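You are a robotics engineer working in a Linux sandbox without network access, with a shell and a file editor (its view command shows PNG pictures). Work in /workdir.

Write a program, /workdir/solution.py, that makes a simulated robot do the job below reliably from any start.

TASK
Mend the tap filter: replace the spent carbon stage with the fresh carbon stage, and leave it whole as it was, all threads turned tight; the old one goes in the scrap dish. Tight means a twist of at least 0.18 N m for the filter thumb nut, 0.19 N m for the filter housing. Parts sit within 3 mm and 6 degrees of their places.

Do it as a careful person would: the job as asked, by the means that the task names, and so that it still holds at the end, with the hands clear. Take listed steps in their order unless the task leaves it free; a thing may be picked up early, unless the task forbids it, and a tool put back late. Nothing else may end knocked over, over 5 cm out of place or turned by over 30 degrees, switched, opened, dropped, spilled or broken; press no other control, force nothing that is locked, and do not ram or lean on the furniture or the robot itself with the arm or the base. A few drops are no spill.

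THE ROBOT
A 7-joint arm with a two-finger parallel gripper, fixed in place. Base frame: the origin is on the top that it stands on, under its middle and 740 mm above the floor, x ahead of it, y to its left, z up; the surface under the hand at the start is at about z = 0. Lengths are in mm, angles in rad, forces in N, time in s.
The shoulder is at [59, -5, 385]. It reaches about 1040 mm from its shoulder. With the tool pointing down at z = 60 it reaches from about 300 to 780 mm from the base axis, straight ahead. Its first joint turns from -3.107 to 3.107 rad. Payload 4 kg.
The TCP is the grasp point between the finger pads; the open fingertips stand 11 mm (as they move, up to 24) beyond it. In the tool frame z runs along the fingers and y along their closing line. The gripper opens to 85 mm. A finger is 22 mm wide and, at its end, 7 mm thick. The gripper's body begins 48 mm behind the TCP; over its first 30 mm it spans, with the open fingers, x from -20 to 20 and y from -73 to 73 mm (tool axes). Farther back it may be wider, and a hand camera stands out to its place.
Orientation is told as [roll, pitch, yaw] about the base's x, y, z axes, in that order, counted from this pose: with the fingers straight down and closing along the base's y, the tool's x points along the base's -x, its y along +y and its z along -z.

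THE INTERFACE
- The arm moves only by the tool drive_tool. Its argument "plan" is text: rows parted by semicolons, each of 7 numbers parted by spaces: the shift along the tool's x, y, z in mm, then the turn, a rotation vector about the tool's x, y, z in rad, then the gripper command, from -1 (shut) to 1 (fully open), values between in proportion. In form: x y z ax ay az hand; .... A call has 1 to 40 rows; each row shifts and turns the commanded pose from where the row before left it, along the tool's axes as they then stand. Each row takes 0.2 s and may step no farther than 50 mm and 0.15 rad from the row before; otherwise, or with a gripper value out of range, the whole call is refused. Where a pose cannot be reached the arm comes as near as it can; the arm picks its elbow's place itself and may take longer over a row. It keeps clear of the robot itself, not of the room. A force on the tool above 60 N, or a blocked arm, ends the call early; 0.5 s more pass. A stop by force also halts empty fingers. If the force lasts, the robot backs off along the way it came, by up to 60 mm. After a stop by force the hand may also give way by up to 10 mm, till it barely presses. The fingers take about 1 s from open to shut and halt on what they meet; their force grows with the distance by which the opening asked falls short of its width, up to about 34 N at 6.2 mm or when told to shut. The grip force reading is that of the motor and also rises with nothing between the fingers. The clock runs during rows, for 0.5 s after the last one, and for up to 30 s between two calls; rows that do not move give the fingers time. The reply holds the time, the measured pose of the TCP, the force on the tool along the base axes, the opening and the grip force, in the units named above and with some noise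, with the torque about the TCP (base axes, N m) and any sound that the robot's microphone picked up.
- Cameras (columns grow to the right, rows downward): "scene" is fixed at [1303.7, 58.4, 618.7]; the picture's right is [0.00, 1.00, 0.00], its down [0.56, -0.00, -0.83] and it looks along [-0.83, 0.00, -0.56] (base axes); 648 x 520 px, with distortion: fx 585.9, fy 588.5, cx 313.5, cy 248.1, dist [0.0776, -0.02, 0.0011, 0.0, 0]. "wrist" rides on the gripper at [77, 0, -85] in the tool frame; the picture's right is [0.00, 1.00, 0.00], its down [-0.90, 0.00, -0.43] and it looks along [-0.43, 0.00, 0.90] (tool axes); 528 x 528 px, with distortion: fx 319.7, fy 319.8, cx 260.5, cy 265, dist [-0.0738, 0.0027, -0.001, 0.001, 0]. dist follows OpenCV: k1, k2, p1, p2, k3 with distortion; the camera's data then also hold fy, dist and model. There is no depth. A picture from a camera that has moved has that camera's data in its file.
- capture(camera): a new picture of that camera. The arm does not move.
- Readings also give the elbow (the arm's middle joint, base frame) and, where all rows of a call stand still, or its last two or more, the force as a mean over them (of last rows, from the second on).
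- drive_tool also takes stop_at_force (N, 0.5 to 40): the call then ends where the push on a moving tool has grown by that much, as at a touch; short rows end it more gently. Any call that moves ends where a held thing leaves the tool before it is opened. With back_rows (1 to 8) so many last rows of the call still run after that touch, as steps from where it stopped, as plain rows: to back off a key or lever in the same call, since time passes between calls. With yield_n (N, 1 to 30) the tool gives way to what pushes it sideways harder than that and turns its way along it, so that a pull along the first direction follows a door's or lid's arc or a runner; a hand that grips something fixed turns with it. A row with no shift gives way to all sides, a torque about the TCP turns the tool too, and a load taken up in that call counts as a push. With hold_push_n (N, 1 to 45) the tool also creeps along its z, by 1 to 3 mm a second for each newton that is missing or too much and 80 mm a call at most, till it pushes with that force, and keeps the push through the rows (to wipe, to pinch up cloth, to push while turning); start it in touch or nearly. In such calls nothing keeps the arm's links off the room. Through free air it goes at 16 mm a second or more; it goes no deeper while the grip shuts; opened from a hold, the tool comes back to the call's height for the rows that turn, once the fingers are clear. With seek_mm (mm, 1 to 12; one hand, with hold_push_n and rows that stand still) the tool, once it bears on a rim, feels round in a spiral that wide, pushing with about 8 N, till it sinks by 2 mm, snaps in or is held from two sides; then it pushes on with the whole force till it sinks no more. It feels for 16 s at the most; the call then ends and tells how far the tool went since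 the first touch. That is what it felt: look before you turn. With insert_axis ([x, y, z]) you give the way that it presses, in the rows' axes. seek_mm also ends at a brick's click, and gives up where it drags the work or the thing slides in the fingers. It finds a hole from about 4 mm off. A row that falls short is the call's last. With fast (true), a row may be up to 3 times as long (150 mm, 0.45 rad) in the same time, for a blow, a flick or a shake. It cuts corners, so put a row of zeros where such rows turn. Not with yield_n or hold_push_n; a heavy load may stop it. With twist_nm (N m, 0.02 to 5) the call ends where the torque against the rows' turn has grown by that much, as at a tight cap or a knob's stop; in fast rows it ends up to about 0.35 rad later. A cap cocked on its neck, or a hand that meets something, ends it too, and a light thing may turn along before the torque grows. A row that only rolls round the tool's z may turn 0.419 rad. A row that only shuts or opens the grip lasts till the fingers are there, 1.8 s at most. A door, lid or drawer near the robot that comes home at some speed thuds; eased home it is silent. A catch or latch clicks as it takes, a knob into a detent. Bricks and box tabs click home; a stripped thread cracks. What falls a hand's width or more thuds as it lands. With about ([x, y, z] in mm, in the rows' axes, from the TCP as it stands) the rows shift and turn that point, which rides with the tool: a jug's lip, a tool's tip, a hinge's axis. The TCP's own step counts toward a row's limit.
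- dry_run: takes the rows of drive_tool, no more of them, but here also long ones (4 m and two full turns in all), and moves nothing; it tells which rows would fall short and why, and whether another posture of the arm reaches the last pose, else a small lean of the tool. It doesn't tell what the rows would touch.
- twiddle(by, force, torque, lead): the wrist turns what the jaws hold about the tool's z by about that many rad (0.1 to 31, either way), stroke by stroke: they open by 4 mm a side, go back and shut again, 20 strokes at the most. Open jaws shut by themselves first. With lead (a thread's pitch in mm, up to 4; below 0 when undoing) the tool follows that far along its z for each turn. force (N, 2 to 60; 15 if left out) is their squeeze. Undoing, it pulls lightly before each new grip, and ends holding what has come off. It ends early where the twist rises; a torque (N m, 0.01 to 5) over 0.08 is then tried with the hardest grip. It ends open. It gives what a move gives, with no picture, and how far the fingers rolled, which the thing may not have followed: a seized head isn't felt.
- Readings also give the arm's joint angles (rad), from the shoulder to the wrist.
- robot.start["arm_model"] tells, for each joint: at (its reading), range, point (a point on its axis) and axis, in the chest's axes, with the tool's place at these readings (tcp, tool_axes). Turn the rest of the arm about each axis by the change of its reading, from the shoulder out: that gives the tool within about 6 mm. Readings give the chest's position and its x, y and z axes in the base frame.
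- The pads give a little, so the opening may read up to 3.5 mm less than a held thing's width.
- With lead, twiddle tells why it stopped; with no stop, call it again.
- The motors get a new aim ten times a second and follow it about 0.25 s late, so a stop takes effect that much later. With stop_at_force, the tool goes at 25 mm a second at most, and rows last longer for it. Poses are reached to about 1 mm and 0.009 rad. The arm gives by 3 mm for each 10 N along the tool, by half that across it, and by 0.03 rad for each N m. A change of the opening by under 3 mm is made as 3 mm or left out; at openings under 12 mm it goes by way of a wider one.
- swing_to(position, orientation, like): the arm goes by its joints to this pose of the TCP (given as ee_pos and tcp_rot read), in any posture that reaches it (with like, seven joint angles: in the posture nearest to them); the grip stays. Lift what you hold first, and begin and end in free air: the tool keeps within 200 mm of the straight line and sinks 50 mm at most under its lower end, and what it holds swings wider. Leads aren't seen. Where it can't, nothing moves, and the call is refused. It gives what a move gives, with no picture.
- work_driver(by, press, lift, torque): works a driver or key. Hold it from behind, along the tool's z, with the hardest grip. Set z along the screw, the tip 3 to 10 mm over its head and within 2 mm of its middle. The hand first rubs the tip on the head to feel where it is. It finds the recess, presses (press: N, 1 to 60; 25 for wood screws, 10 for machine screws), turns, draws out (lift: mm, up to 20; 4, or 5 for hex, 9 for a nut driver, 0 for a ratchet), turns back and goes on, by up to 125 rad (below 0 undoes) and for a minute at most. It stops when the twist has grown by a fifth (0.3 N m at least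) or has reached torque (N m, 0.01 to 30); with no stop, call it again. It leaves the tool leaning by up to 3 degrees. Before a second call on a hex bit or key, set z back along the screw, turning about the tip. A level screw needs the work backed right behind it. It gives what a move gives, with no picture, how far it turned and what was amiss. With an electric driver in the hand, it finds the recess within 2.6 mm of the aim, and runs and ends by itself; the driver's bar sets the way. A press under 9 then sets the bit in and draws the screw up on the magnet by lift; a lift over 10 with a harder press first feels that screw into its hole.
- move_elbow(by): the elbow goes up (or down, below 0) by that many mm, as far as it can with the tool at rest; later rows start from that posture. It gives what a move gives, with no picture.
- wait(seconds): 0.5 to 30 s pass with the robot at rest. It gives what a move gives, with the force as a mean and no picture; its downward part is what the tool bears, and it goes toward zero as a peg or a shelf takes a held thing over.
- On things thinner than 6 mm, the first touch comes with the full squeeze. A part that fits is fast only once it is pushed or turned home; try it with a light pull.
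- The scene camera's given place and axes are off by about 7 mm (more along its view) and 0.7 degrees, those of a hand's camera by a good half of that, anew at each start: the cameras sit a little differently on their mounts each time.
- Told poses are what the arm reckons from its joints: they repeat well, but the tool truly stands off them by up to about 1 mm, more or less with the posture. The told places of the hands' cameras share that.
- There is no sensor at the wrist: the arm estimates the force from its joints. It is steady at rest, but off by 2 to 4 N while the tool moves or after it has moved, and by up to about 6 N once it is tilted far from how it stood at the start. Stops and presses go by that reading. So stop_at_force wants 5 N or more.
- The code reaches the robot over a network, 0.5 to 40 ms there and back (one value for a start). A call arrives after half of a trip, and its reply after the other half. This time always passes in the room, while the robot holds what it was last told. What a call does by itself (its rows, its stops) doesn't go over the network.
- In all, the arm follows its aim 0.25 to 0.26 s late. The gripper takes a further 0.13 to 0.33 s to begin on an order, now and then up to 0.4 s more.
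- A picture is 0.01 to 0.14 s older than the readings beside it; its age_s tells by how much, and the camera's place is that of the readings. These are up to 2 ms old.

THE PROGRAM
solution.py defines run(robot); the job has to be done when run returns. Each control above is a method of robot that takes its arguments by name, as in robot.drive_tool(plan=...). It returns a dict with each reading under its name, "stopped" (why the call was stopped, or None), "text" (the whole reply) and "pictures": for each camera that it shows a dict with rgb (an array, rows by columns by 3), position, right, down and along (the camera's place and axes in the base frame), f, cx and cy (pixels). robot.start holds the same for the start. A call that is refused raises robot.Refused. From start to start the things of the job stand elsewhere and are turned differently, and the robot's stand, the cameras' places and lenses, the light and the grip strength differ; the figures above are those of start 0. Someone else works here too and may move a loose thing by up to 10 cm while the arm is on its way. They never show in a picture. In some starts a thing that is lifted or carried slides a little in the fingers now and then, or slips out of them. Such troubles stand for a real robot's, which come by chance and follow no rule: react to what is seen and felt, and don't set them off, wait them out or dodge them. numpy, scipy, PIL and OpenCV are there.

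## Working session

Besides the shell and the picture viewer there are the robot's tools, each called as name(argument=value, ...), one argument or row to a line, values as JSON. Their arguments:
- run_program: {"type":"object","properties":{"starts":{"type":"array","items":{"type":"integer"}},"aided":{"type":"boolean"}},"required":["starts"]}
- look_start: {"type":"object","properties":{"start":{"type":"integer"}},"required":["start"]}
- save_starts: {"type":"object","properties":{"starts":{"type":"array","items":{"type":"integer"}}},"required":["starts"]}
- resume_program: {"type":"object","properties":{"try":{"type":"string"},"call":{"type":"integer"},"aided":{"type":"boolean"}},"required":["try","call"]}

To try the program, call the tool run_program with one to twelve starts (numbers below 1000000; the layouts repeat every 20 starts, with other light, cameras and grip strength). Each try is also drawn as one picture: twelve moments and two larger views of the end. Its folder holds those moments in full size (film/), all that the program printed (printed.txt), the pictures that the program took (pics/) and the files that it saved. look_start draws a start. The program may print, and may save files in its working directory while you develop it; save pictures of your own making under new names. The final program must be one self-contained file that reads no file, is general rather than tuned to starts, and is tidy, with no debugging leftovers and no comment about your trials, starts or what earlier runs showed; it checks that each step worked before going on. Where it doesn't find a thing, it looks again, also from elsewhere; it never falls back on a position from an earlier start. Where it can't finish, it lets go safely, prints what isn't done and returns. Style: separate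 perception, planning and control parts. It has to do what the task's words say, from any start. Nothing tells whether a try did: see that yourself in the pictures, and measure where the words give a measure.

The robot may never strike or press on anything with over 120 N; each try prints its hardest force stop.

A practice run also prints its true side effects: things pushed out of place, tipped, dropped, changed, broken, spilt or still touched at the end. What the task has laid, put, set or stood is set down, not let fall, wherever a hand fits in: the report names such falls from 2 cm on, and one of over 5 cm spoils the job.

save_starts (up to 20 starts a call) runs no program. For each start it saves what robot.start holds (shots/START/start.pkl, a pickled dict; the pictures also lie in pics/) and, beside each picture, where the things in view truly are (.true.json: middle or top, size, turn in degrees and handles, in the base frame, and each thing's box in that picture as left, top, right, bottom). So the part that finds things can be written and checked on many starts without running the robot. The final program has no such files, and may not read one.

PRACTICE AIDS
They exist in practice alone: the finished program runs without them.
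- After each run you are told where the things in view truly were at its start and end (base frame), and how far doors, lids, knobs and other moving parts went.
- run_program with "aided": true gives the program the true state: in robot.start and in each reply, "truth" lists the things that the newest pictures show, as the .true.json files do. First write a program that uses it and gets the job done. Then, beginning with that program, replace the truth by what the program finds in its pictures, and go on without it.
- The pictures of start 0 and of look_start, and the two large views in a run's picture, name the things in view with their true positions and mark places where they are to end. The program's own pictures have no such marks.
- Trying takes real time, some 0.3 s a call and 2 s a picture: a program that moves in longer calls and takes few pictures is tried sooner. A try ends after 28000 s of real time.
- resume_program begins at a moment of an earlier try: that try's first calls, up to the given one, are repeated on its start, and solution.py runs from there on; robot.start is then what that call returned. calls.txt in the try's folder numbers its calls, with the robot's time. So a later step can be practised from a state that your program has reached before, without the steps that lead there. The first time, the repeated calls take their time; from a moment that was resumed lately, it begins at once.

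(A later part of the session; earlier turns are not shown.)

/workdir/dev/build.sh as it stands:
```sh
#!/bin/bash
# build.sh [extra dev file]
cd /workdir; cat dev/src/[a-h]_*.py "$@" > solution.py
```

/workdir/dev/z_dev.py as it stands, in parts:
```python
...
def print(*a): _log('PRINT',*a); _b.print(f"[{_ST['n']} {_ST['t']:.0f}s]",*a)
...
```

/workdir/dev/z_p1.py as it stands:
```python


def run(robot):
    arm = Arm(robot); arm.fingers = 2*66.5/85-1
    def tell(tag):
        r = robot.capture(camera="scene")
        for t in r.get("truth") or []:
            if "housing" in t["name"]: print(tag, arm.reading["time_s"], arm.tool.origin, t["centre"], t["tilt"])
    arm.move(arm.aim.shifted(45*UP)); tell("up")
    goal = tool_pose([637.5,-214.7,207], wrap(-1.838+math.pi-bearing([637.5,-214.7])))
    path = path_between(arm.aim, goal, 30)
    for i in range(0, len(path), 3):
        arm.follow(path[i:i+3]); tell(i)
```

resume_program(
  try="030_start311",
  call=293,
  aided=true,
)

```text
start 311: the program ran to its end; ended at 430 s after 10 calls; force stops 0; side effects: none; picture: runs/035_start311/film.png
truly, at the start (base frame, mm): filter foot middle [634.0, -238.0, 62.0], turned -179.0 degrees; mineral stage middle [638.0, -215.0, 36.0], turned -179.0 degrees; fresh carbon stage middle [464.0, -102.0, 12.0], turned -108.0 degrees; sediment stage middle [638.0, -215.0, 84.0], turned -179.0 degrees; filter housing middle [638.0, -215.0, 83.0], turned -179.0 degrees; spent carbon stage middle [638.0, -215.0, 60.0], turned -179.0 degrees; filter scrap top [345.0, -36.0, 5.0], turned 104.0 degrees; scrap dish middle [345.0, -36.0, 13.0], turned 104.0 degrees; leaflet middle [355.0, -411.0, 133.0], turned 145.0 degrees
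truly, at the end (base frame, mm): filter foot middle [635.0, -238.0, 62.0], turned -179.0 degrees; mineral stage middle [638.0, -215.0, 36.0], turned -179.0 degrees; fresh carbon stage middle [464.0, -102.0, 12.0], turned -108.0 degrees; sediment stage middle [469.0, 43.0, 12.0], turned -104.0 degrees; filter thumb nut middle [487.0, -210.0, 8.0], turned -29.0 degrees; filter housing middle [584.0, -61.0, 59.0], turned -129.0 degrees; spent carbon stage middle [638.0, -215.0, 60.0], turned -179.0 degrees; filter scrap top [345.0, -36.0, 5.0], turned 104.0 degrees; leaflet middle [355.0, -411.0, 133.0], turned 145.0 degrees; scrap dish middle [345.0, -36.0, 13.0], turned 104.0 degrees
up 424.7 [467.6  44.5 206.4] [584.0, -61.0, 59.0] 0
0 425.9 [521.8  -3.4 206.1] [584.0, -61.0, 59.0] 0
3 427.1 [569.6 -62.7 207.1] [584.0, -61.0, 59.0] 0
6 428.3 [ 609.8 -133.8  207. ] [584.0, -61.0, 59.0] 0
9 429.5 [ 638.7 -214.2  207.8] [584.0, -61.0, 59.0] 0
```

```bash
cd /workdir; sed -i 's/arm.move(arm.aim.shifted(45\*UP)); tell("up")/tell("up")/; s/-214.7,207\]/-214.7,161]/; s/range(0, len(path), 3)/range(0, 8, 1)/; s/path\[i:i+3\]/path[i:i+1]/' dev/z_p1.py; dev/build.sh dev/z_p1.py
```

```text
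(no output)
```

resume_program(
  try="030_start311",
  call=293,
  aided=true,
)

```text
start 311: the program ran to its end; ended at 430 s after 17 calls; force stops 0; side effects: none; picture: runs/036_start311/film.png
truly, at the start (base frame, mm): filter foot middle [634.0, -238.0, 62.0], turned -179.0 degrees; mineral stage middle [638.0, -215.0, 36.0], turned -179.0 degrees; fresh carbon stage middle [464.0, -102.0, 12.0], turned -108.0 degrees; sediment stage middle [638.0, -215.0, 84.0], turned -179.0 degrees; filter housing middle [638.0, -215.0, 83.0], turned -179.0 degrees; spent carbon stage middle [638.0, -215.0, 60.0], turned -179.0 degrees; filter scrap top [345.0, -36.0, 5.0], turned 104.0 degrees; scrap dish middle [345.0, -36.0, 13.0], turned 104.0 degrees; leaflet middle [355.0, -411.0, 133.0], turned 145.0 degrees
truly, at the end (base frame, mm): filter foot middle [635.0, -238.0, 62.0], turned -179.0 degrees; mineral stage middle [638.0, -215.0, 36.0], turned -179.0 degrees; fresh carbon stage middle [464.0, -102.0, 12.0], turned -108.0 degrees; sediment stage middle [469.0, 43.0, 12.0], turned -104.0 degrees; filter thumb nut middle [487.0, -210.0, 8.0], turned -29.0 degrees; filter housing middle [712.0, -53.0, 30.0], turned -86.0 degrees; spent carbon stage middle [638.0, -215.0, 60.0], turned -179.0 degrees; filter scrap top [345.0, -36.0, 5.0], turned 104.0 degrees; scrap dish middle [345.0, -36.0, 13.0], turned 104.0 degrees; leaflet middle [355.0, -411.0, 133.0], turned 145.0 degrees
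up 423.8 [467.4  44.2 162.3] [584.0, -61.0, 59.0] 0
0 424.6 [486.8  29.5 161.1] [584.0, -61.0, 59.0] 0
1 425.4 [504.   13.9 162.3] [584.0, -61.0, 59.0] 0
2 426.3 [521.8  -3.5 161.1] [584.0, -61.0, 59.0] 0
3 427.0 [538.8 -21.9 161.3] [633.0, -58.0, 62.0] 8
4 427.8 [554.4 -41.6 161.3] [723.0, -52.0, 40.0] 79
5 428.6 [569.9 -63.4 162.1] [712.0, -53.0, 30.0] 90
6 429.4 [583.3 -85.  161.4] [712.0, -53.0, 30.0] 90
7 430.3 [ 596.6 -108.8  160.7] [712.0, -53.0, 30.0] 90
```

```bash
cd /workdir; dev/build.sh; python3 - <<'EOF'
import ast,re,collections
s=open('solution.py').read(); t=ast.parse(s)
defs=[]
for n in ast.walk(t):
    if isinstance(n,(ast.FunctionDef,ast.ClassDef)): defs.append(n.name)
    elif isinstance(n,ast.Name) and isinstance(n.ctx,ast.Store): defs.append(n.id)
    elif isinstance(n,ast.Attribute) and isinstance(n.ctx,ast.Store): defs.append(n.attr)
    elif isinstance(n,ast.alias): defs.append(n.asname or n.name)
loads=collections.Counter()
for n in ast.walk(t):
    if isinstance(n,ast.Name) and isinstance(n.ctx,ast.Load): loads[n.id]+=1
    elif isinstance(n,ast.Attribute) and isinstance(n.ctx,ast.Load): loads[n.attr]+=1
print(sorted({d for d in defs if not loads[d]}))
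# unused args / locals per function
for f in ast.walk(t):
    if isinstance(f,ast.FunctionDef):
        used={n.id for n in ast.walk(f) if isinstance(n,ast.Name) and isinstance(n.ctx,ast.Load)}
        st={n.id for n in ast.walk(f) if isinstance(n,ast.Name) and isinstance(n.ctx,ast.Store)}|{a.arg for a in f.args.args}
        u=st-used-{'_','self','cls'}
        if u: print(f.name,u)
print(len(s.splitlines()))
EOF
dev/build.sh dev/z_dev.py
```

```text
['_', '__init__', 'run']
1742
```

run_program(
  starts=[400,402,405,407,410,413,415,418,419,421,426,428],
  aided=true,
)

```text
start 400: the program ran to its end; ended at 818 s after 453 calls; force stops 0; side effects: none; picture: runs/037_start400/film.png
truly, at the start (base frame, mm): filter foot middle [514.0, 173.0, 62.0], turned -48.0 degrees; mineral stage middle [495.0, 160.0, 36.0], turned -48.0 degrees; fresh carbon stage middle [672.0, -2.0, 12.0], turned -101.0 degrees; sediment stage middle [495.0, 160.0, 84.0], turned -48.0 degrees; filter housing middle [495.0, 160.0, 83.0], turned -48.0 degrees; spent carbon stage middle [495.0, 160.0, 60.0], turned -48.0 degrees; filter scrap top [758.0, 174.0, 5.0], turned -36.0 degrees; leaflet middle [577.0, 444.0, 133.0], turned 9.0 degrees; scrap dish middle [758.0, 174.0, 13.0], turned -36.0 degrees
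truly, at the end (base frame, mm): filter foot middle [514.0, 172.0, 62.0], turned -49.0 degrees; mineral stage middle [495.0, 160.0, 36.0], turned -49.0 degrees; fresh carbon stage middle [495.0, 160.0, 60.0], turned 154.0 degrees; sediment stage middle [495.0, 160.0, 84.0], turned -33.0 degrees; filter housing middle [495.0, 160.0, 83.0], turned -2.0 degrees; spent carbon stage middle [756.0, 175.0, 17.0], turned -48.0 degrees; filter scrap top [758.0, 174.0, 5.0], turned -36.0 degrees; leaflet middle [577.0, 444.0, 133.0], turned 9.0 degrees; scrap dish middle [758.0, 174.0, 13.0], turned -36.0 degrees
[453 818s] The filter is mended.

start 402: the program ran to its end; ended at 857 s after 487 calls; force stops 0; side effects: none; picture: runs/037_start402/film.png
truly, at the start (base frame, mm): filter foot middle [407.0, 296.0, 62.0], turned 4.0 degrees; mineral stage middle [405.0, 273.0, 36.0], turned 4.0 degrees; fresh carbon stage middle [473.0, 443.0, 12.0], turned -124.0 degrees; sediment stage middle [405.0, 273.0, 84.0], turned 4.0 degrees; filter thumb nut middle [405.0, 273.0, 103.0], turned 4.0 degrees; filter housing middle [405.0, 273.0, 83.0], turned 4.0 degrees; spent carbon stage middle [405.0, 273.0, 60.0], turned 4.0 degrees; filter scrap top [654.0, 443.0, 5.0], turned 19.0 degrees; leaflet middle [324.0, 640.0, 133.0], turned 64.0 degrees
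truly, at the end (base frame, mm): filter foot middle [406.0, 294.0, 62.0], turned 3.0 degrees; mineral stage middle [403.0, 272.0, 36.0], turned 3.0 degrees; fresh carbon stage middle [403.0, 272.0, 60.0], turned 118.0 degrees; sediment stage middle [404.0, 272.0, 84.0], turned 63.0 degrees; filter thumb nut middle [403.0, 272.0, 103.0], turned -10.0 degrees; filter housing middle [403.0, 272.0, 83.0], turned -3.0 degrees; spent carbon stage middle [653.0, 444.0, 17.0], turned 34.0 degrees; filter scrap top [654.0, 443.0, 5.0], turned 19.0 degrees; scrap dish middle [654.0, 443.0, 13.0], turned 19.0 degrees; leaflet middle [324.0, 640.0, 133.0], turned 64.0 degrees
[307 442s] Fresh carbon stage: it has been moved.
[487 857s] The filter is mended.

start 405: the program ran to its end; ended at 1071 s after 644 calls; force stops 0; side effects: none; picture: runs/037_start405/film.png
truly, at the start (base frame, mm): filter foot middle [416.0, 183.0, 62.0], turned -175.0 degrees; mineral stage middle [417.0, 205.0, 36.0], turned -175.0 degrees; fresh carbon stage middle [268.0, 337.0, 12.0], turned 63.0 degrees; sediment stage middle [417.0, 205.0, 84.0], turned -175.0 degrees; filter housing middle [417.0, 205.0, 83.0], turned -175.0 degrees; spent carbon stage middle [417.0, 205.0, 60.0], turned -175.0 degrees; filter scrap top [189.0, 194.0, 5.0], turned -180.0 degrees; leaflet middle [381.0, -86.0, 133.0], turned -168.0 degrees
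truly, at the end (base frame, mm): filter foot middle [416.0, 185.0, 62.0], turned -174.0 degrees; mineral stage middle [418.0, 207.0, 36.0], turned -174.0 degrees; fresh carbon stage middle [417.0, 207.0, 60.0], turned 93.0 degrees; sediment stage middle [418.0, 208.0, 84.0], turned -166.0 degrees; filter housing middle [417.0, 207.0, 83.0], turned 31.0 degrees; spent carbon stage middle [189.0, 194.0, 17.0], turned 165.0 degrees; filter scrap top [189.0, 194.0, 5.0], turned -180.0 degrees; leaflet middle [381.0, -86.0, 133.0], turned -168.0 degrees; scrap dish middle [189.0, 194.0, 13.0], turned -180.0 degrees
[448 754s] Housing: stopped in row 1: the held thing left the tool; the commanded pose is now the measured one.
[527 862s] Housing: stopped in row 2: the held thing left the tool; the commanded pose is now the measured one.
[644 1071s] The filter is mended.

start 407: the program ran to its end; ended at 854 s after 478 calls; force stops 0; side effects: none; picture: runs/037_start407/film.png
truly, at the start (base frame, mm): filter foot middle [624.0, -163.0, 62.0], turned 150.0 degrees; mineral stage middle [639.0, -145.0, 36.0], turned 150.0 degrees; fresh carbon stage middle [372.0, -364.0, 12.0], turned 68.0 degrees; sediment stage middle [639.0, -145.0, 84.0], turned 150.0 degrees; filter thumb nut middle [639.0, -145.0, 103.0], turned 150.0 degrees; filter housing middle [639.0, -145.0, 83.0], turned 150.0 degrees; spent carbon stage middle [639.0, -145.0, 60.0], turned 150.0 degrees; filter scrap top [328.0, -212.0, 5.0], turned -25.0 degrees; scrap dish middle [328.0, -212.0, 13.0], turned -25.0 degrees
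truly, at the end (base frame, mm): filter foot middle [630.0, -162.0, 62.0], turned 154.0 degrees; mineral stage middle [643.0, -144.0, 36.0], turned 154.0 degrees; fresh carbon stage middle [643.0, -144.0, 60.0], turned -172.0 degrees; sediment stage middle [643.0, -143.0, 84.0], turned -102.0 degrees; filter thumb nut middle [643.0, -144.0, 103.0], turned -53.0 degrees; filter housing middle [643.0, -144.0, 83.0], turned -150.0 degrees; spent carbon stage middle [328.0, -212.0, 17.0], turned 139.0 degrees; filter scrap top [328.0, -212.0, 5.0], turned -25.0 degrees; scrap dish middle [328.0, -212.0, 13.0], turned -25.0 degrees
[478 854s] The filter is mended.

start 410: the program ran to its end; ended at 899 s after 528 calls; force stops 0; side effects: none; picture: runs/037_start410/film.png
truly, at the start (base frame, mm): filter foot middle [386.0, 299.0, 62.0], turned 60.0 degrees; mineral stage middle [404.0, 284.0, 36.0], turned 60.0 degrees; fresh carbon stage middle [459.0, 447.0, 12.0], turned 91.0 degrees; sediment stage middle [404.0, 284.0, 84.0], turned 60.0 degrees; filter housing middle [404.0, 284.0, 83.0], turned 60.0 degrees; spent carbon stage middle [404.0, 284.0, 60.0], turned 60.0 degrees; filter scrap top [606.0, 580.0, 5.0], turned 82.0 degrees
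truly, at the end (base frame, mm): filter foot middle [387.0, 296.0, 62.0], turned 57.0 degrees; mineral stage middle [404.0, 280.0, 36.0], turned 57.0 degrees; fresh carbon stage middle [403.0, 281.0, 60.0], turned 31.0 degrees; sediment stage middle [404.0, 280.0, 84.0], turned 27.0 degrees; filter housing middle [404.0, 281.0, 83.0], turned 138.0 degrees; spent carbon stage middle [608.0, 581.0, 17.0], turned 79.0 degrees; filter scrap top [606.0, 580.0, 5.0], turned 82.0 degrees
[392 537s] Thumb nut: stopped in row 5: the held thing left the tool; the commanded pose is now the measured one.
[528 899s] The filter is mended.

start 413: the program ran to its end; ended at 824 s after 465 calls; force stops 0; side effects: none; picture: runs/037_start413/film.png
truly, at the start (base frame, mm): filter foot middle [356.0, 336.0, 62.0], turned 86.0 degrees; mineral stage middle [378.0, 331.0, 36.0], turned 86.0 degrees; fresh carbon stage middle [548.0, 445.0, 12.0], turned -3.0 degrees; sediment stage middle [378.0, 331.0, 84.0], turned 86.0 degrees; filter housing middle [378.0, 331.0, 83.0], turned 86.0 degrees; spent carbon stage middle [378.0, 331.0, 60.0], turned 86.0 degrees; filter scrap top [531.0, 613.0, 5.0], turned 11.0 degrees
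truly, at the end (base frame, mm): filter foot middle [356.0, 336.0, 62.0], turned 86.0 degrees; mineral stage middle [378.0, 331.0, 36.0], turned 86.0 degrees; fresh carbon stage middle [378.0, 331.0, 60.0], turned -83.0 degrees; sediment stage middle [378.0, 331.0, 84.0], turned -139.0 degrees; filter housing middle [378.0, 331.0, 83.0], turned 132.0 degrees; spent carbon stage middle [528.0, 611.0, 17.0], turned 164.0 degrees; filter scrap top [531.0, 613.0, 5.0], turned 11.0 degrees; scrap dish middle [531.0, 613.0, 13.0], turned 11.0 degrees
[465 824s] The filter is mended.

start 415: the program ran to its end; ended at 832 s after 474 calls; force stops 0; side effects: none; picture: runs/037_start415/film.png
truly, at the start (base frame, mm): filter foot middle [112.0, -569.0, 62.0], turned 89.0 degrees; mineral stage middle [135.0, -573.0, 36.0], turned 89.0 degrees; fresh carbon stage middle [250.0, -332.0, 12.0], turned 8.0 degrees; sediment stage middle [135.0, -573.0, 84.0], turned 89.0 degrees; filter thumb nut middle [135.0, -573.0, 103.0], turned 89.0 degrees; filter housing middle [135.0, -573.0, 83.0], turned 89.0 degrees; spent carbon stage middle [135.0, -573.0, 60.0], turned 89.0 degrees; filter scrap top [47.0, -247.0, 5.0], turned 81.0 degrees; leaflet middle [-165.0, -509.0, 133.0], turned 83.0 degrees; scrap dish middle [47.0, -247.0, 13.0], turned 81.0 degrees
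truly, at the end (base frame, mm): filter foot middle [113.0, -569.0, 62.0], turned 89.0 degrees; mineral stage middle [135.0, -573.0, 36.0], turned 89.0 degrees; fresh carbon stage middle [136.0, -573.0, 60.0], turned 53.0 degrees; sediment stage middle [135.0, -574.0, 84.0], turned 94.0 degrees; filter thumb nut middle [135.0, -573.0, 103.0], turned -143.0 degrees; filter housing middle [135.0, -573.0, 83.0], turned 129.0 degrees; spent carbon stage middle [49.0, -248.0, 17.0], turned 58.0 degrees; filter scrap top [47.0, -247.0, 5.0], turned 81.0 degrees; leaflet middle [-165.0, -509.0, 133.0], turned 83.0 degrees
[474 832s] The filter is mended.

start 418: the program ran to its end; ended at 822 s after 461 calls; force stops 0; side effects: none; picture: runs/037_start418/film.png
truly, at the start (base frame, mm): filter foot middle [470.0, 292.0, 62.0], turned -30.0 degrees; mineral stage middle [456.0, 274.0, 36.0], turned -30.0 degrees; fresh carbon stage middle [669.0, 301.0, 12.0], turned -130.0 degrees; sediment stage middle [456.0, 274.0, 84.0], turned -30.0 degrees; filter housing middle [456.0, 274.0, 83.0], turned -30.0 degrees; spent carbon stage middle [456.0, 274.0, 60.0], turned -30.0 degrees; filter scrap top [700.0, 119.0, 5.0], turned -33.0 degrees; scrap dish middle [700.0, 119.0, 13.0], turned -33.0 degrees
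truly, at the end (base frame, mm): filter foot middle [470.0, 291.0, 62.0], turned -30.0 degrees; mineral stage middle [456.0, 274.0, 36.0], turned -30.0 degrees; fresh carbon stage middle [456.0, 274.0, 60.0], turned -168.0 degrees; sediment stage middle [455.0, 274.0, 84.0], turned -180.0 degrees; filter housing middle [456.0, 274.0, 83.0], turned 14.0 degrees; spent carbon stage middle [701.0, 121.0, 17.0], turned -45.0 degrees; filter scrap top [700.0, 119.0, 5.0], turned -33.0 degrees; leaflet middle [601.0, 588.0, 133.0], turned -8.0 degrees; scrap dish middle [700.0, 119.0, 13.0], turned -33.0 degrees
[461 822s] The filter is mended.

start 419: the program ran to its end; ended at 859 s after 494 calls; force stops 0; side effects: none; picture: runs/037_start419/film.png
truly, at the start (base frame, mm): filter foot middle [525.0, -354.0, 62.0], turned 106.0 degrees; mineral stage middle [547.0, -351.0, 36.0], turned 106.0 degrees; fresh carbon stage middle [434.0, -225.0, 12.0], turned 12.0 degrees; sediment stage middle [547.0, -351.0, 84.0], turned 106.0 degrees; filter thumb nut middle [547.0, -351.0, 103.0], turned 106.0 degrees; filter housing middle [547.0, -351.0, 83.0], turned 106.0 degrees; spent carbon stage middle [547.0, -351.0, 60.0], turned 106.0 degrees; filter scrap top [564.0, -38.0, 5.0], turned 171.0 degrees; leaflet middle [229.0, -409.0, 133.0], turned 132.0 degrees; scrap dish middle [564.0, -38.0, 13.0], turned 171.0 degrees
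truly, at the end (base frame, mm): filter foot middle [525.0, -354.0, 62.0], turned 106.0 degrees; mineral stage middle [548.0, -351.0, 36.0], turned 106.0 degrees; fresh carbon stage middle [549.0, -352.0, 60.0], turned 57.0 degrees; sediment stage middle [549.0, -351.0, 84.0], turned -148.0 degrees; filter thumb nut middle [548.0, -351.0, 103.0], turned -113.0 degrees; filter housing middle [548.0, -351.0, 83.0], turned 166.0 degrees; spent carbon stage middle [564.0, -36.0, 17.0], turned 151.0 degrees; filter scrap top [564.0, -38.0, 5.0], turned 171.0 degrees; leaflet middle [229.0, -409.0, 133.0], turned 132.0 degrees; scrap dish middle [564.0, -38.0, 13.0], turned 171.0 degrees
[494 859s] The filter is mended.

start 421: the program ran to its end; ended at 821 s after 470 calls; force stops 0; side effects: none; picture: runs/037_start421/film.png
truly, at the start (base frame, mm): filter foot middle [424.0, 214.0, 62.0], turned 66.0 degrees; mineral stage middle [443.0, 201.0, 36.0], turned 66.0 degrees; fresh carbon stage middle [589.0, 287.0, 12.0], turned 10.0 degrees; sediment stage middle [443.0, 201.0, 84.0], turned 66.0 degrees; filter housing middle [443.0, 201.0, 83.0], turned 66.0 degrees; spent carbon stage middle [443.0, 201.0, 60.0], turned 66.0 degrees; filter scrap top [643.0, 446.0, 5.0], turned 40.0 degrees
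truly, at the end (base frame, mm): filter foot middle [424.0, 213.0, 62.0], turned 66.0 degrees; mineral stage middle [443.0, 201.0, 36.0], turned 66.0 degrees; fresh carbon stage middle [443.0, 202.0, 60.0], turned -49.0 degrees; sediment stage middle [444.0, 201.0, 84.0], turned 45.0 degrees; filter housing middle [443.0, 201.0, 83.0], turned 112.0 degrees; spent carbon stage middle [645.0, 447.0, 17.0], turned 59.0 degrees; filter scrap top [643.0, 446.0, 5.0], turned 40.0 degrees; leaflet middle [346.0, 561.0, 133.0], turned 27.0 degrees; scrap dish middle [643.0, 446.0, 13.0], turned 40.0 degrees
[470 821s] The filter is mended.

start 426: the program ran to its end; ended at 879 s after 507 calls; force stops 0; side effects: none; picture: runs/037_start426/film.png
truly, at the start (base frame, mm): filter foot middle [496.0, 72.0, 62.0], turned 104.0 degrees; mineral stage middle [519.0, 74.0, 36.0], turned 104.0 degrees; fresh carbon stage middle [667.0, 235.0, 12.0], turned -37.0 degrees; sediment stage middle [519.0, 74.0, 84.0], turned 104.0 degrees; filter thumb nut middle [519.0, 74.0, 103.0], turned 104.0 degrees; filter housing middle [519.0, 74.0, 83.0], turned 104.0 degrees; spent carbon stage middle [519.0, 74.0, 60.0], turned 104.0 degrees; filter scrap top [704.0, 406.0, 5.0], turned 25.0 degrees; leaflet middle [361.0, 345.0, 133.0], turned 48.0 degrees
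truly, at the end (base frame, mm): filter foot middle [494.0, 70.0, 62.0], turned 106.0 degrees; mineral stage middle [517.0, 72.0, 36.0], turned 106.0 degrees; fresh carbon stage middle [517.0, 72.0, 60.0], turned -67.0 degrees; sediment stage middle [516.0, 73.0, 84.0], turned 106.0 degrees; filter thumb nut middle [517.0, 72.0, 103.0], turned 144.0 degrees; filter housing middle [517.0, 72.0, 83.0], turned 135.0 degrees; spent carbon stage middle [703.0, 408.0, 17.0], turned 178.0 degrees; filter scrap top [704.0, 406.0, 5.0], turned 25.0 degrees; leaflet middle [361.0, 345.0, 133.0], turned 48.0 degrees
[507 879s] The filter is mended.

start 428: the program ran to its end; ended at 868 s after 495 calls; force stops 0; side effects: none; picture: runs/037_start428/film.png
truly, at the start (base frame, mm): filter foot middle [667.0, -272.0, 62.0], turned 63.0 degrees; mineral stage middle [686.0, -286.0, 36.0], turned 63.0 degrees; fresh carbon stage middle [505.0, -161.0, 12.0], turned -39.0 degrees; sediment stage middle [686.0, -286.0, 84.0], turned 63.0 degrees; filter thumb nut middle [686.0, -286.0, 103.0], turned 63.0 degrees; filter housing middle [686.0, -286.0, 83.0], turned 63.0 degrees; spent carbon stage middle [686.0, -286.0, 60.0], turned 63.0 degrees; filter scrap top [495.0, -17.0, 5.0], turned -145.0 degrees; leaflet middle [279.0, -300.0, 133.0], turned 152.0 degrees; scrap dish middle [495.0, -17.0, 13.0], turned -145.0 degrees
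truly, at the end (base frame, mm): filter foot middle [667.0, -273.0, 62.0], turned 64.0 degrees; mineral stage middle [686.0, -286.0, 36.0], turned 64.0 degrees; fresh carbon stage middle [687.0, -286.0, 60.0], turned 4.0 degrees; sediment stage middle [685.0, -286.0, 84.0], turned 69.0 degrees; filter thumb nut middle [686.0, -286.0, 103.0], turned 69.0 degrees; filter housing middle [686.0, -286.0, 83.0], turned 137.0 degrees; spent carbon stage middle [495.0, -16.0, 17.0], turned 64.0 degrees; filter scrap top [495.0, -17.0, 5.0], turned -145.0 degrees
[495 868s] The filter is mended.
```

```bash
cd /workdir; python3 - <<'EOF'
import json,glob
for f in sorted(glob.glob('runs/0[23]*/log.json')):
    P=json.load(open(f)); last={}
    for i,p in enumerate(P):
        for n in ('sediment stage','fresh carbon stage','spent carbon stage'):
            t=p['truth'].get(n)
            if t and t['tilt']>60 and last.get(n)!=round(t['tilt']/45):
                print(f[5:-9],i,p['who'][:40],n,t['tilt'],t['centre'],p['p']); 
            if t: last[n]=round(t['tilt']/45)
EOF
```

```text
027_start105 174 _move<travel<carry_over sediment stage 180 [536.0, 195.0, 12.0] [429.0, 209.8, 154.9]
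027_start108 78 _move<travel<carry_over sediment stage 128 [645.0, -265.0, 51.0] [638.2, -257.1, 169.9]
```

```bash
cd /workdir; python3 - <<'EOF'
import json,glob,cv2,numpy as np
P=json.load(open('runs/027_start105/log.json'))
for i in range(168,min(190,len(P))):
    p=P[i]; t=p['truth'].get('sediment stage'); print(i,p['n'],p['who'][:40],p['cam'],t['tilt'],t['centre'],p['p'])
print(sorted(glob.glob('runs/027_start105/pics/*.png'))[170:192])
EOF
```

```text
168 710 from_hand<shut_fingers<take wrist 0 [612.0, 242.0, 12.0] [612.9, 242.1, 25.2]
169 714 from_hand<check_hold<carry_over wrist 0 [572.0, 211.0, 53.0] [572.7, 211.4, 66.6]
170 721 from_hand<release<put_aside wrist 0 [572.0, 211.0, 12.0] [572.2, 211.9, 75.4]
171 727 from_hand<hover_over<take wrist 0 [572.0, 211.0, 12.0] [571.9, 212.1, 76.1]
172 731 from_hand<take<pick wrist 0 [572.0, 211.0, 12.0] [572.2, 211.3, 26.8]
173 735 from_hand<shut_fingers<take wrist 0 [572.0, 211.0, 12.0] [572.0, 211.4, 27.0]
174 739 _move<travel<carry_over scene 180 [536.0, 195.0, 12.0] [429.0, 209.8, 154.9]
175 746 from_hand<look_down_on<lookouts wrist 180 [536.0, 195.0, 12.0] [429.6, 209.6, 309.7]
176 749 from_hand<look_down_on<confirm wrist 180 [536.0, 195.0, 12.0] [536.1, 195.8, 201.5]
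177 754 from_hand<hover_over<take wrist 180 [536.0, 195.0, 12.0] [536.1, 195.9, 75.9]
178 758 from_hand<take<pick wrist 180 [536.0, 195.0, 12.0] [535.4, 195.5, 26.1]
179 762 from_hand<shut_fingers<take wrist 180 [536.0, 195.0, 12.0] [535.4, 195.5, 26.2]
180 766 from_hand<check_hold<carry_over wrist 180 [572.0, 212.0, 54.0] [571.2, 212.0, 68.0]
181 773 from_hand<release<put_aside wrist 180 [572.0, 212.0, 12.0] [571.0, 212.5, 75.8]
182 779 from_hand<hover_over<take wrist 180 [572.0, 212.0, 12.0] [572.7, 212.2, 76.0]
183 783 from_hand<take<pick wrist 180 [572.0, 212.0, 12.0] [572.7, 212.1, 26.4]
184 787 from_hand<shut_fingers<take wrist 180 [573.0, 212.0, 12.0] [572.7, 212.1, 26.4]
185 791 _move<travel<carry_over scene 180 [520.0, 214.0, 12.0] [482.8, 214.1, 127.2]
186 798 from_hand<look_down_on<lookouts wrist 180 [520.0, 214.0, 12.0] [482.8, 213.8, 309.4]
187 801 from_hand<look_down_on<confirm wrist 180 [520.0, 214.0, 12.0] [519.8, 215.9, 202.1]
188 806 from_hand<hover_over<take wrist 180 [520.0, 214.0, 12.0] [519.9, 214.2, 75.6]
189 810 from_hand<take<pick wrist 180 [520.0, 214.0, 12.0] [520.1, 214.2, 26.4]
['runs/027_start105/pics/761_wrist.png', 'runs/027_start105/pics/765_wrist.png', 'runs/027_start105/pics/772_wrist.png', 'runs/027_start105/pics/778_wrist.png', 'runs/027_start105/pics/782_wrist.png', 'runs/027_start105/pics/787_wrist.png', 'runs/027_start105/pics/791_scene.png', 'runs/027_start105/pics/798_wrist.png', 'runs/027_start105/pics/801_wrist.png', 'runs/027_start105/pics/806_wrist.png', 'runs/027_start105/pics/810_wrist.png', 'runs/027_start105/pics/814_wrist.png', 'runs/027_start105/pics/818_wrist.png', 'runs/027_start105/pics/825_wrist.png', 'runs/027_start105/pics/831_wrist.png', 'runs/027_start105/pics/835_wrist.png', 'runs/027_start105/pics/839_wrist.png',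 'runs/027_start105/pics/844_scene.png', 'runs/027_start105/pics/851_wrist.png', 'runs/027_start105/pics/854_wrist.png', 'runs/027_start105/pics/859_wrist.png', 'runs/027_start105/pics/863_wrist.png']
```

```bash
cd /workdir; ls runs/027_start105/pics/*.png | sed 's/.*\///' | awk -F_ '$1>=720 && $1<=770' | tr '\n' ' '; python3 - <<'EOF'
import cv2,numpy as np,glob
fs=sorted(glob.glob('runs/027_start105/pics/*_wrist.png'))
def g(n): return min(fs,key=lambda f:abs(int(f.split('/')[-1].split('_')[0])-n))
ims=[]
for n in (727,731,754,758):
    im=cv2.imread(g(n)); ims.append(cv2.resize(im[150:430,120:400],None,fx=1.4,fy=1.4,interpolation=cv2.INTER_CUBIC))
cv2.imwrite('/tmp/ends.png',np.hstack(ims))
EOF
```

```text
720_wrist.png 726_wrist.png 730_wrist.png 734_wrist.png 738_scene.png 745_wrist.png 748_wrist.png 753_wrist.png 757_wrist.png 761_wrist.png 765_wrist.png 
```

View /tmp/ends.png

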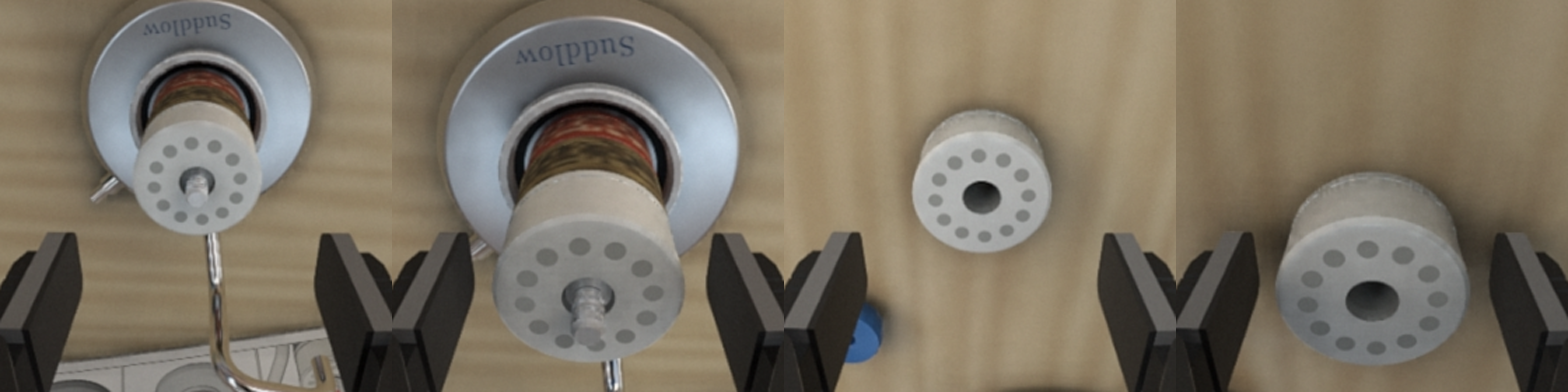

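```bash
cd /workdir; python3 - <<'EOF'
import cv2,numpy as np,glob,json
for n in (720,726,730,734,753,757):
    j=json.load(open(f'runs/027_start105/pics/{n}_wrist.json')); print(n,j.get('position'))
ims=[cv2.resize(cv2.imread(f'runs/027_start105/pics/{n}_wrist.png')[150:430,120:400],None,fx=1.4,fy=1.4,interpolation=cv2.INTER_CUBIC) for n in (726,730,753,757)]
cv2.imwrite('/tmp/ends2.png',np.hstack(ims))
EOF
```

```text
720 [551.0, 378.7, 160.1]
726 [417.1, 285.4, 245.1]
730 [416.9, 285.4, 183.1]
734 [416.7, 285.4, 183.3]
753 [687.9, 242.7, 160.6]
757 [688.6, 242.6, 110.1]
```

View /tmp/ends2.png

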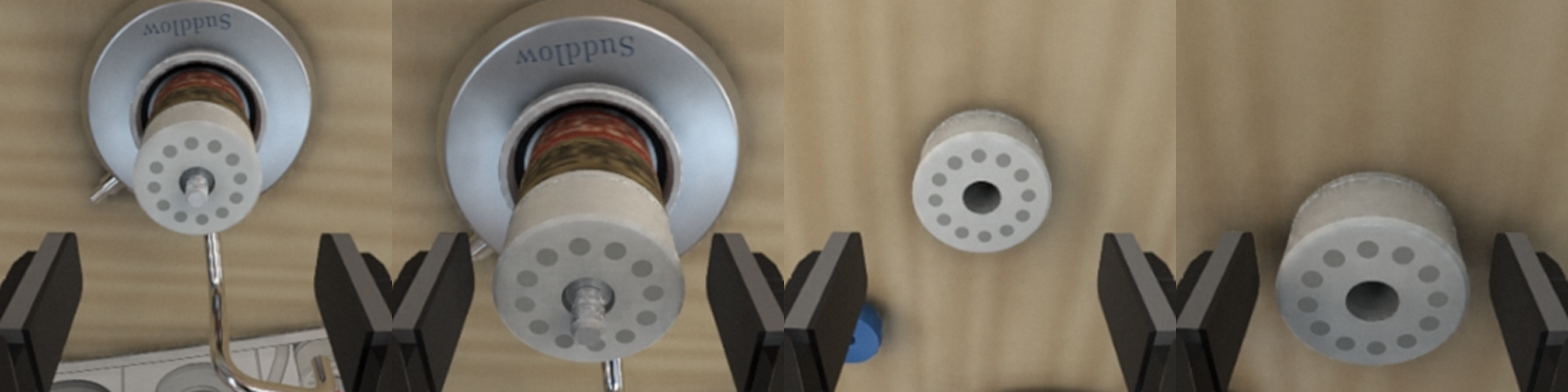

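```bash
cd /workdir; python3 - <<'EOF'
import cv2,numpy as np,glob,json
fs=sorted(glob.glob('runs/027_start105/pics/*.png'),key=lambda f:int(f.split('/')[-1].split('_')[0]))
P=json.load(open('runs/027_start105/log.json')); print(len(fs),len(P))
off=len(fs)-len(P)
ims=[]
for i in (171,172,177,178):
    f=fs[i+off]; print(f,json.load(open(f[:-3]+'json'))['position'],P[i]['p'],P[i]['truth']['sediment stage']['tilt'])
    ims.append(cv2.resize(cv2.imread(f)[150:430,120:400],None,fx=1.4,fy=1.4,interpolation=cv2.INTER_CUBIC))
cv2.imwrite('/tmp/ends3.png',np.hstack(ims))
EOF
```

```text
195 193
runs/027_start105/pics/778_wrist.png [644.8, 232.7, 161.2] [571.9, 212.1, 76.1] 0
runs/027_start105/pics/782_wrist.png [645.5, 231.9, 111.5] [572.2, 211.3, 26.8] 0
runs/027_start105/pics/806_wrist.png [612.0, 196.5, 160.9] [536.1, 195.9, 75.9] 180
runs/027_start105/pics/810_wrist.png [611.2, 195.9, 111.1] [535.4, 195.5, 26.1] 180
```

View /tmp/ends3.png

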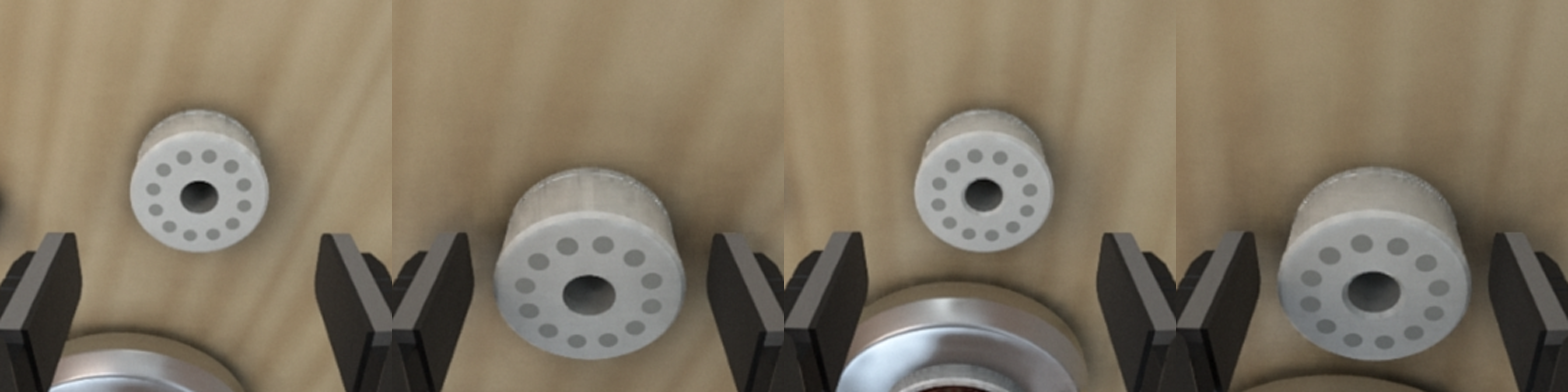

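```bash
cd /workdir; ls shots | tr '\n' ' '; ls shots/0 shots/0/pics; python3 - <<'EOF'
import json,glob,math,pickle
for s in range(20):
    T={}
    for f in glob.glob(f'shots/{s}/**/*.true.json',recursive=True):
        j=json.load(open(f)); j=j if isinstance(j,list) else j.get('things',j)
        for t in j: T[t['name']]=t
    def c(n):
        t=T.get(n); 
        return t and (t.get('centre') or t.get('top') or t.get('middle'))
    def rb(p): return '   -' if not p else f"{math.hypot(p[0]-60,p[1]):4.0f}/{math.degrees(math.atan2(p[1],p[0]-60)):4.0f}"
    def d(a,b): return '-' if not(a and b) else f"{math.hypot(a[0]-b[0],a[1]-b[1]):.0f}"
    F,R,D,L=c('filter housing'),c('fresh carbon stage'),c('scrap dish') or c('filter scrap'),c('leaflet')
    print(s,'filter',rb(F),'fresh',rb(R),'dish',rb(D),'leaf',rb(L),'F-R',d(F,R),'F-D',d(F,D),'R-D',d(R,D),'F-L',d(F,L),'R-L',d(R,L),'D-L',d(D,L))
EOF
```

```text
0 1 10 11 12 13 14 15 16 17 18 19 2 3 4 5 6 7 8 9 shots/0:
pics
start.pkl

shots/0/pics:
000_scene.json
000_scene.png
000_scene.true.json
000_wrist.json
000_wrist.png
000_wrist.true.json
0 filter  463/  20 fresh  612/  -0 dish  719/  14 leaf  681/  41 F-R 240 F-D 263 R-D 196 F-L 296 R-L 456 D-L 325
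1 filter  433/  28 fresh  602/  29 dish  733/  37 leaf  630/  63 F-R 170 F-D 316 R-D 167 F-L 373 R-L 365 D-L 318
2 filter  440/  38 fresh  606/  47 dish  741/  37 leaf    - F-R 183 F-D 301 R-D 181 F-L - R-L - D-L -
3 filter  410/ -19 fresh  491/   1 dish  319/  18 leaf    - F-R 173 F-D 243 R-D 207 F-L - R-L - D-L -
4 filter  544/ -22 fresh  309/ -25 dish  317/   4 leaf  376/ -61 F-R 236 F-D 297 R-D 159 F-L 342 R-L 220 D-L 376
5 filter  412/  30 fresh  396/  58 dish  233/  56 leaf    - F-R 199 F-D 228 R-D 163 F-L - R-L - D-L -
6 filter  465/   9 fresh  651/  21 dish  761/  32 leaf  458/  49 F-R 218 F-D 380 R-D 176 F-L 314 R-L 326 D-L 348
7 filter  597/ -14 fresh  479/ -49 dish  342/ -38 leaf    - F-R 346 F-D 318 R-D 158 F-L - R-L - D-L -
8 filter  688/ -25 fresh  473/ -20 dish  435/  -2 leaf  371/ -54 F-R 220 F-D 330 R-D 144 F-L 407 R-L 265 D-L 356
9 filter  589/ -17 fresh  415/ -35 dish  310/ -23 leaf    - F-R 229 F-D 282 R-D 128 F-L - R-L - D-L -
10 filter  446/  40 fresh  599/  48 dish  797/  47 leaf  639/  77 F-R 172 F-D 358 R-D 198 F-L 389 R-L 305 D-L 399
11 filter  617/ -20 fresh  417/ -14 dish  287/  -7 leaf  506/ -54 F-R 207 F-D 343 R-D 136 F-L 344 R-L 328 D-L 375
12 filter  500/  24 fresh  658/   7 dish  732/  22 leaf    - F-R 232 F-D 233 R-D 194 F-L - R-L - D-L -
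13 filter  459/  46 fresh  660/  42 dish  773/  52 leaf    - F-R 205 F-D 321 R-D 169 F-L - R-L - D-L -
14 filter  433/  37 fresh  636/  12 dish  726/  23 leaf  785/  45 F-R 301 F-D 324 R-D 154 F-L 362 R-L 423 D-L 295
15 filter  578/ -83 fresh  383/ -60 dish  247/ -93 leaf  557/-114 F-R 267 F-D 338 R-D 220 F-L 307 R-L 451 D-L 337
16 filter  637/ -22 fresh  473/ -18 dish  350/ -42 leaf  634/ -59 F-R 169 F-D 330 R-D 206 F-L 404 R-L 415 D-L 318
17 filter  440/  54 fresh  578/  53 dish  774/  50 leaf    - F-R 139 F-D 337 R-D 198 F-L - R-L - D-L -
18 filter  482/  35 fresh  679/  26 dish  651/  11 leaf    - F-R 215 F-D 289 R-D 185 F-L - R-L - D-L -
19 filter  600/ -36 fresh  436/ -31 dish  505/  -4 leaf  443/ -68 F-R 169 F-D 313 R-D 228 F-L 323 R-L 275 D-L 500
```

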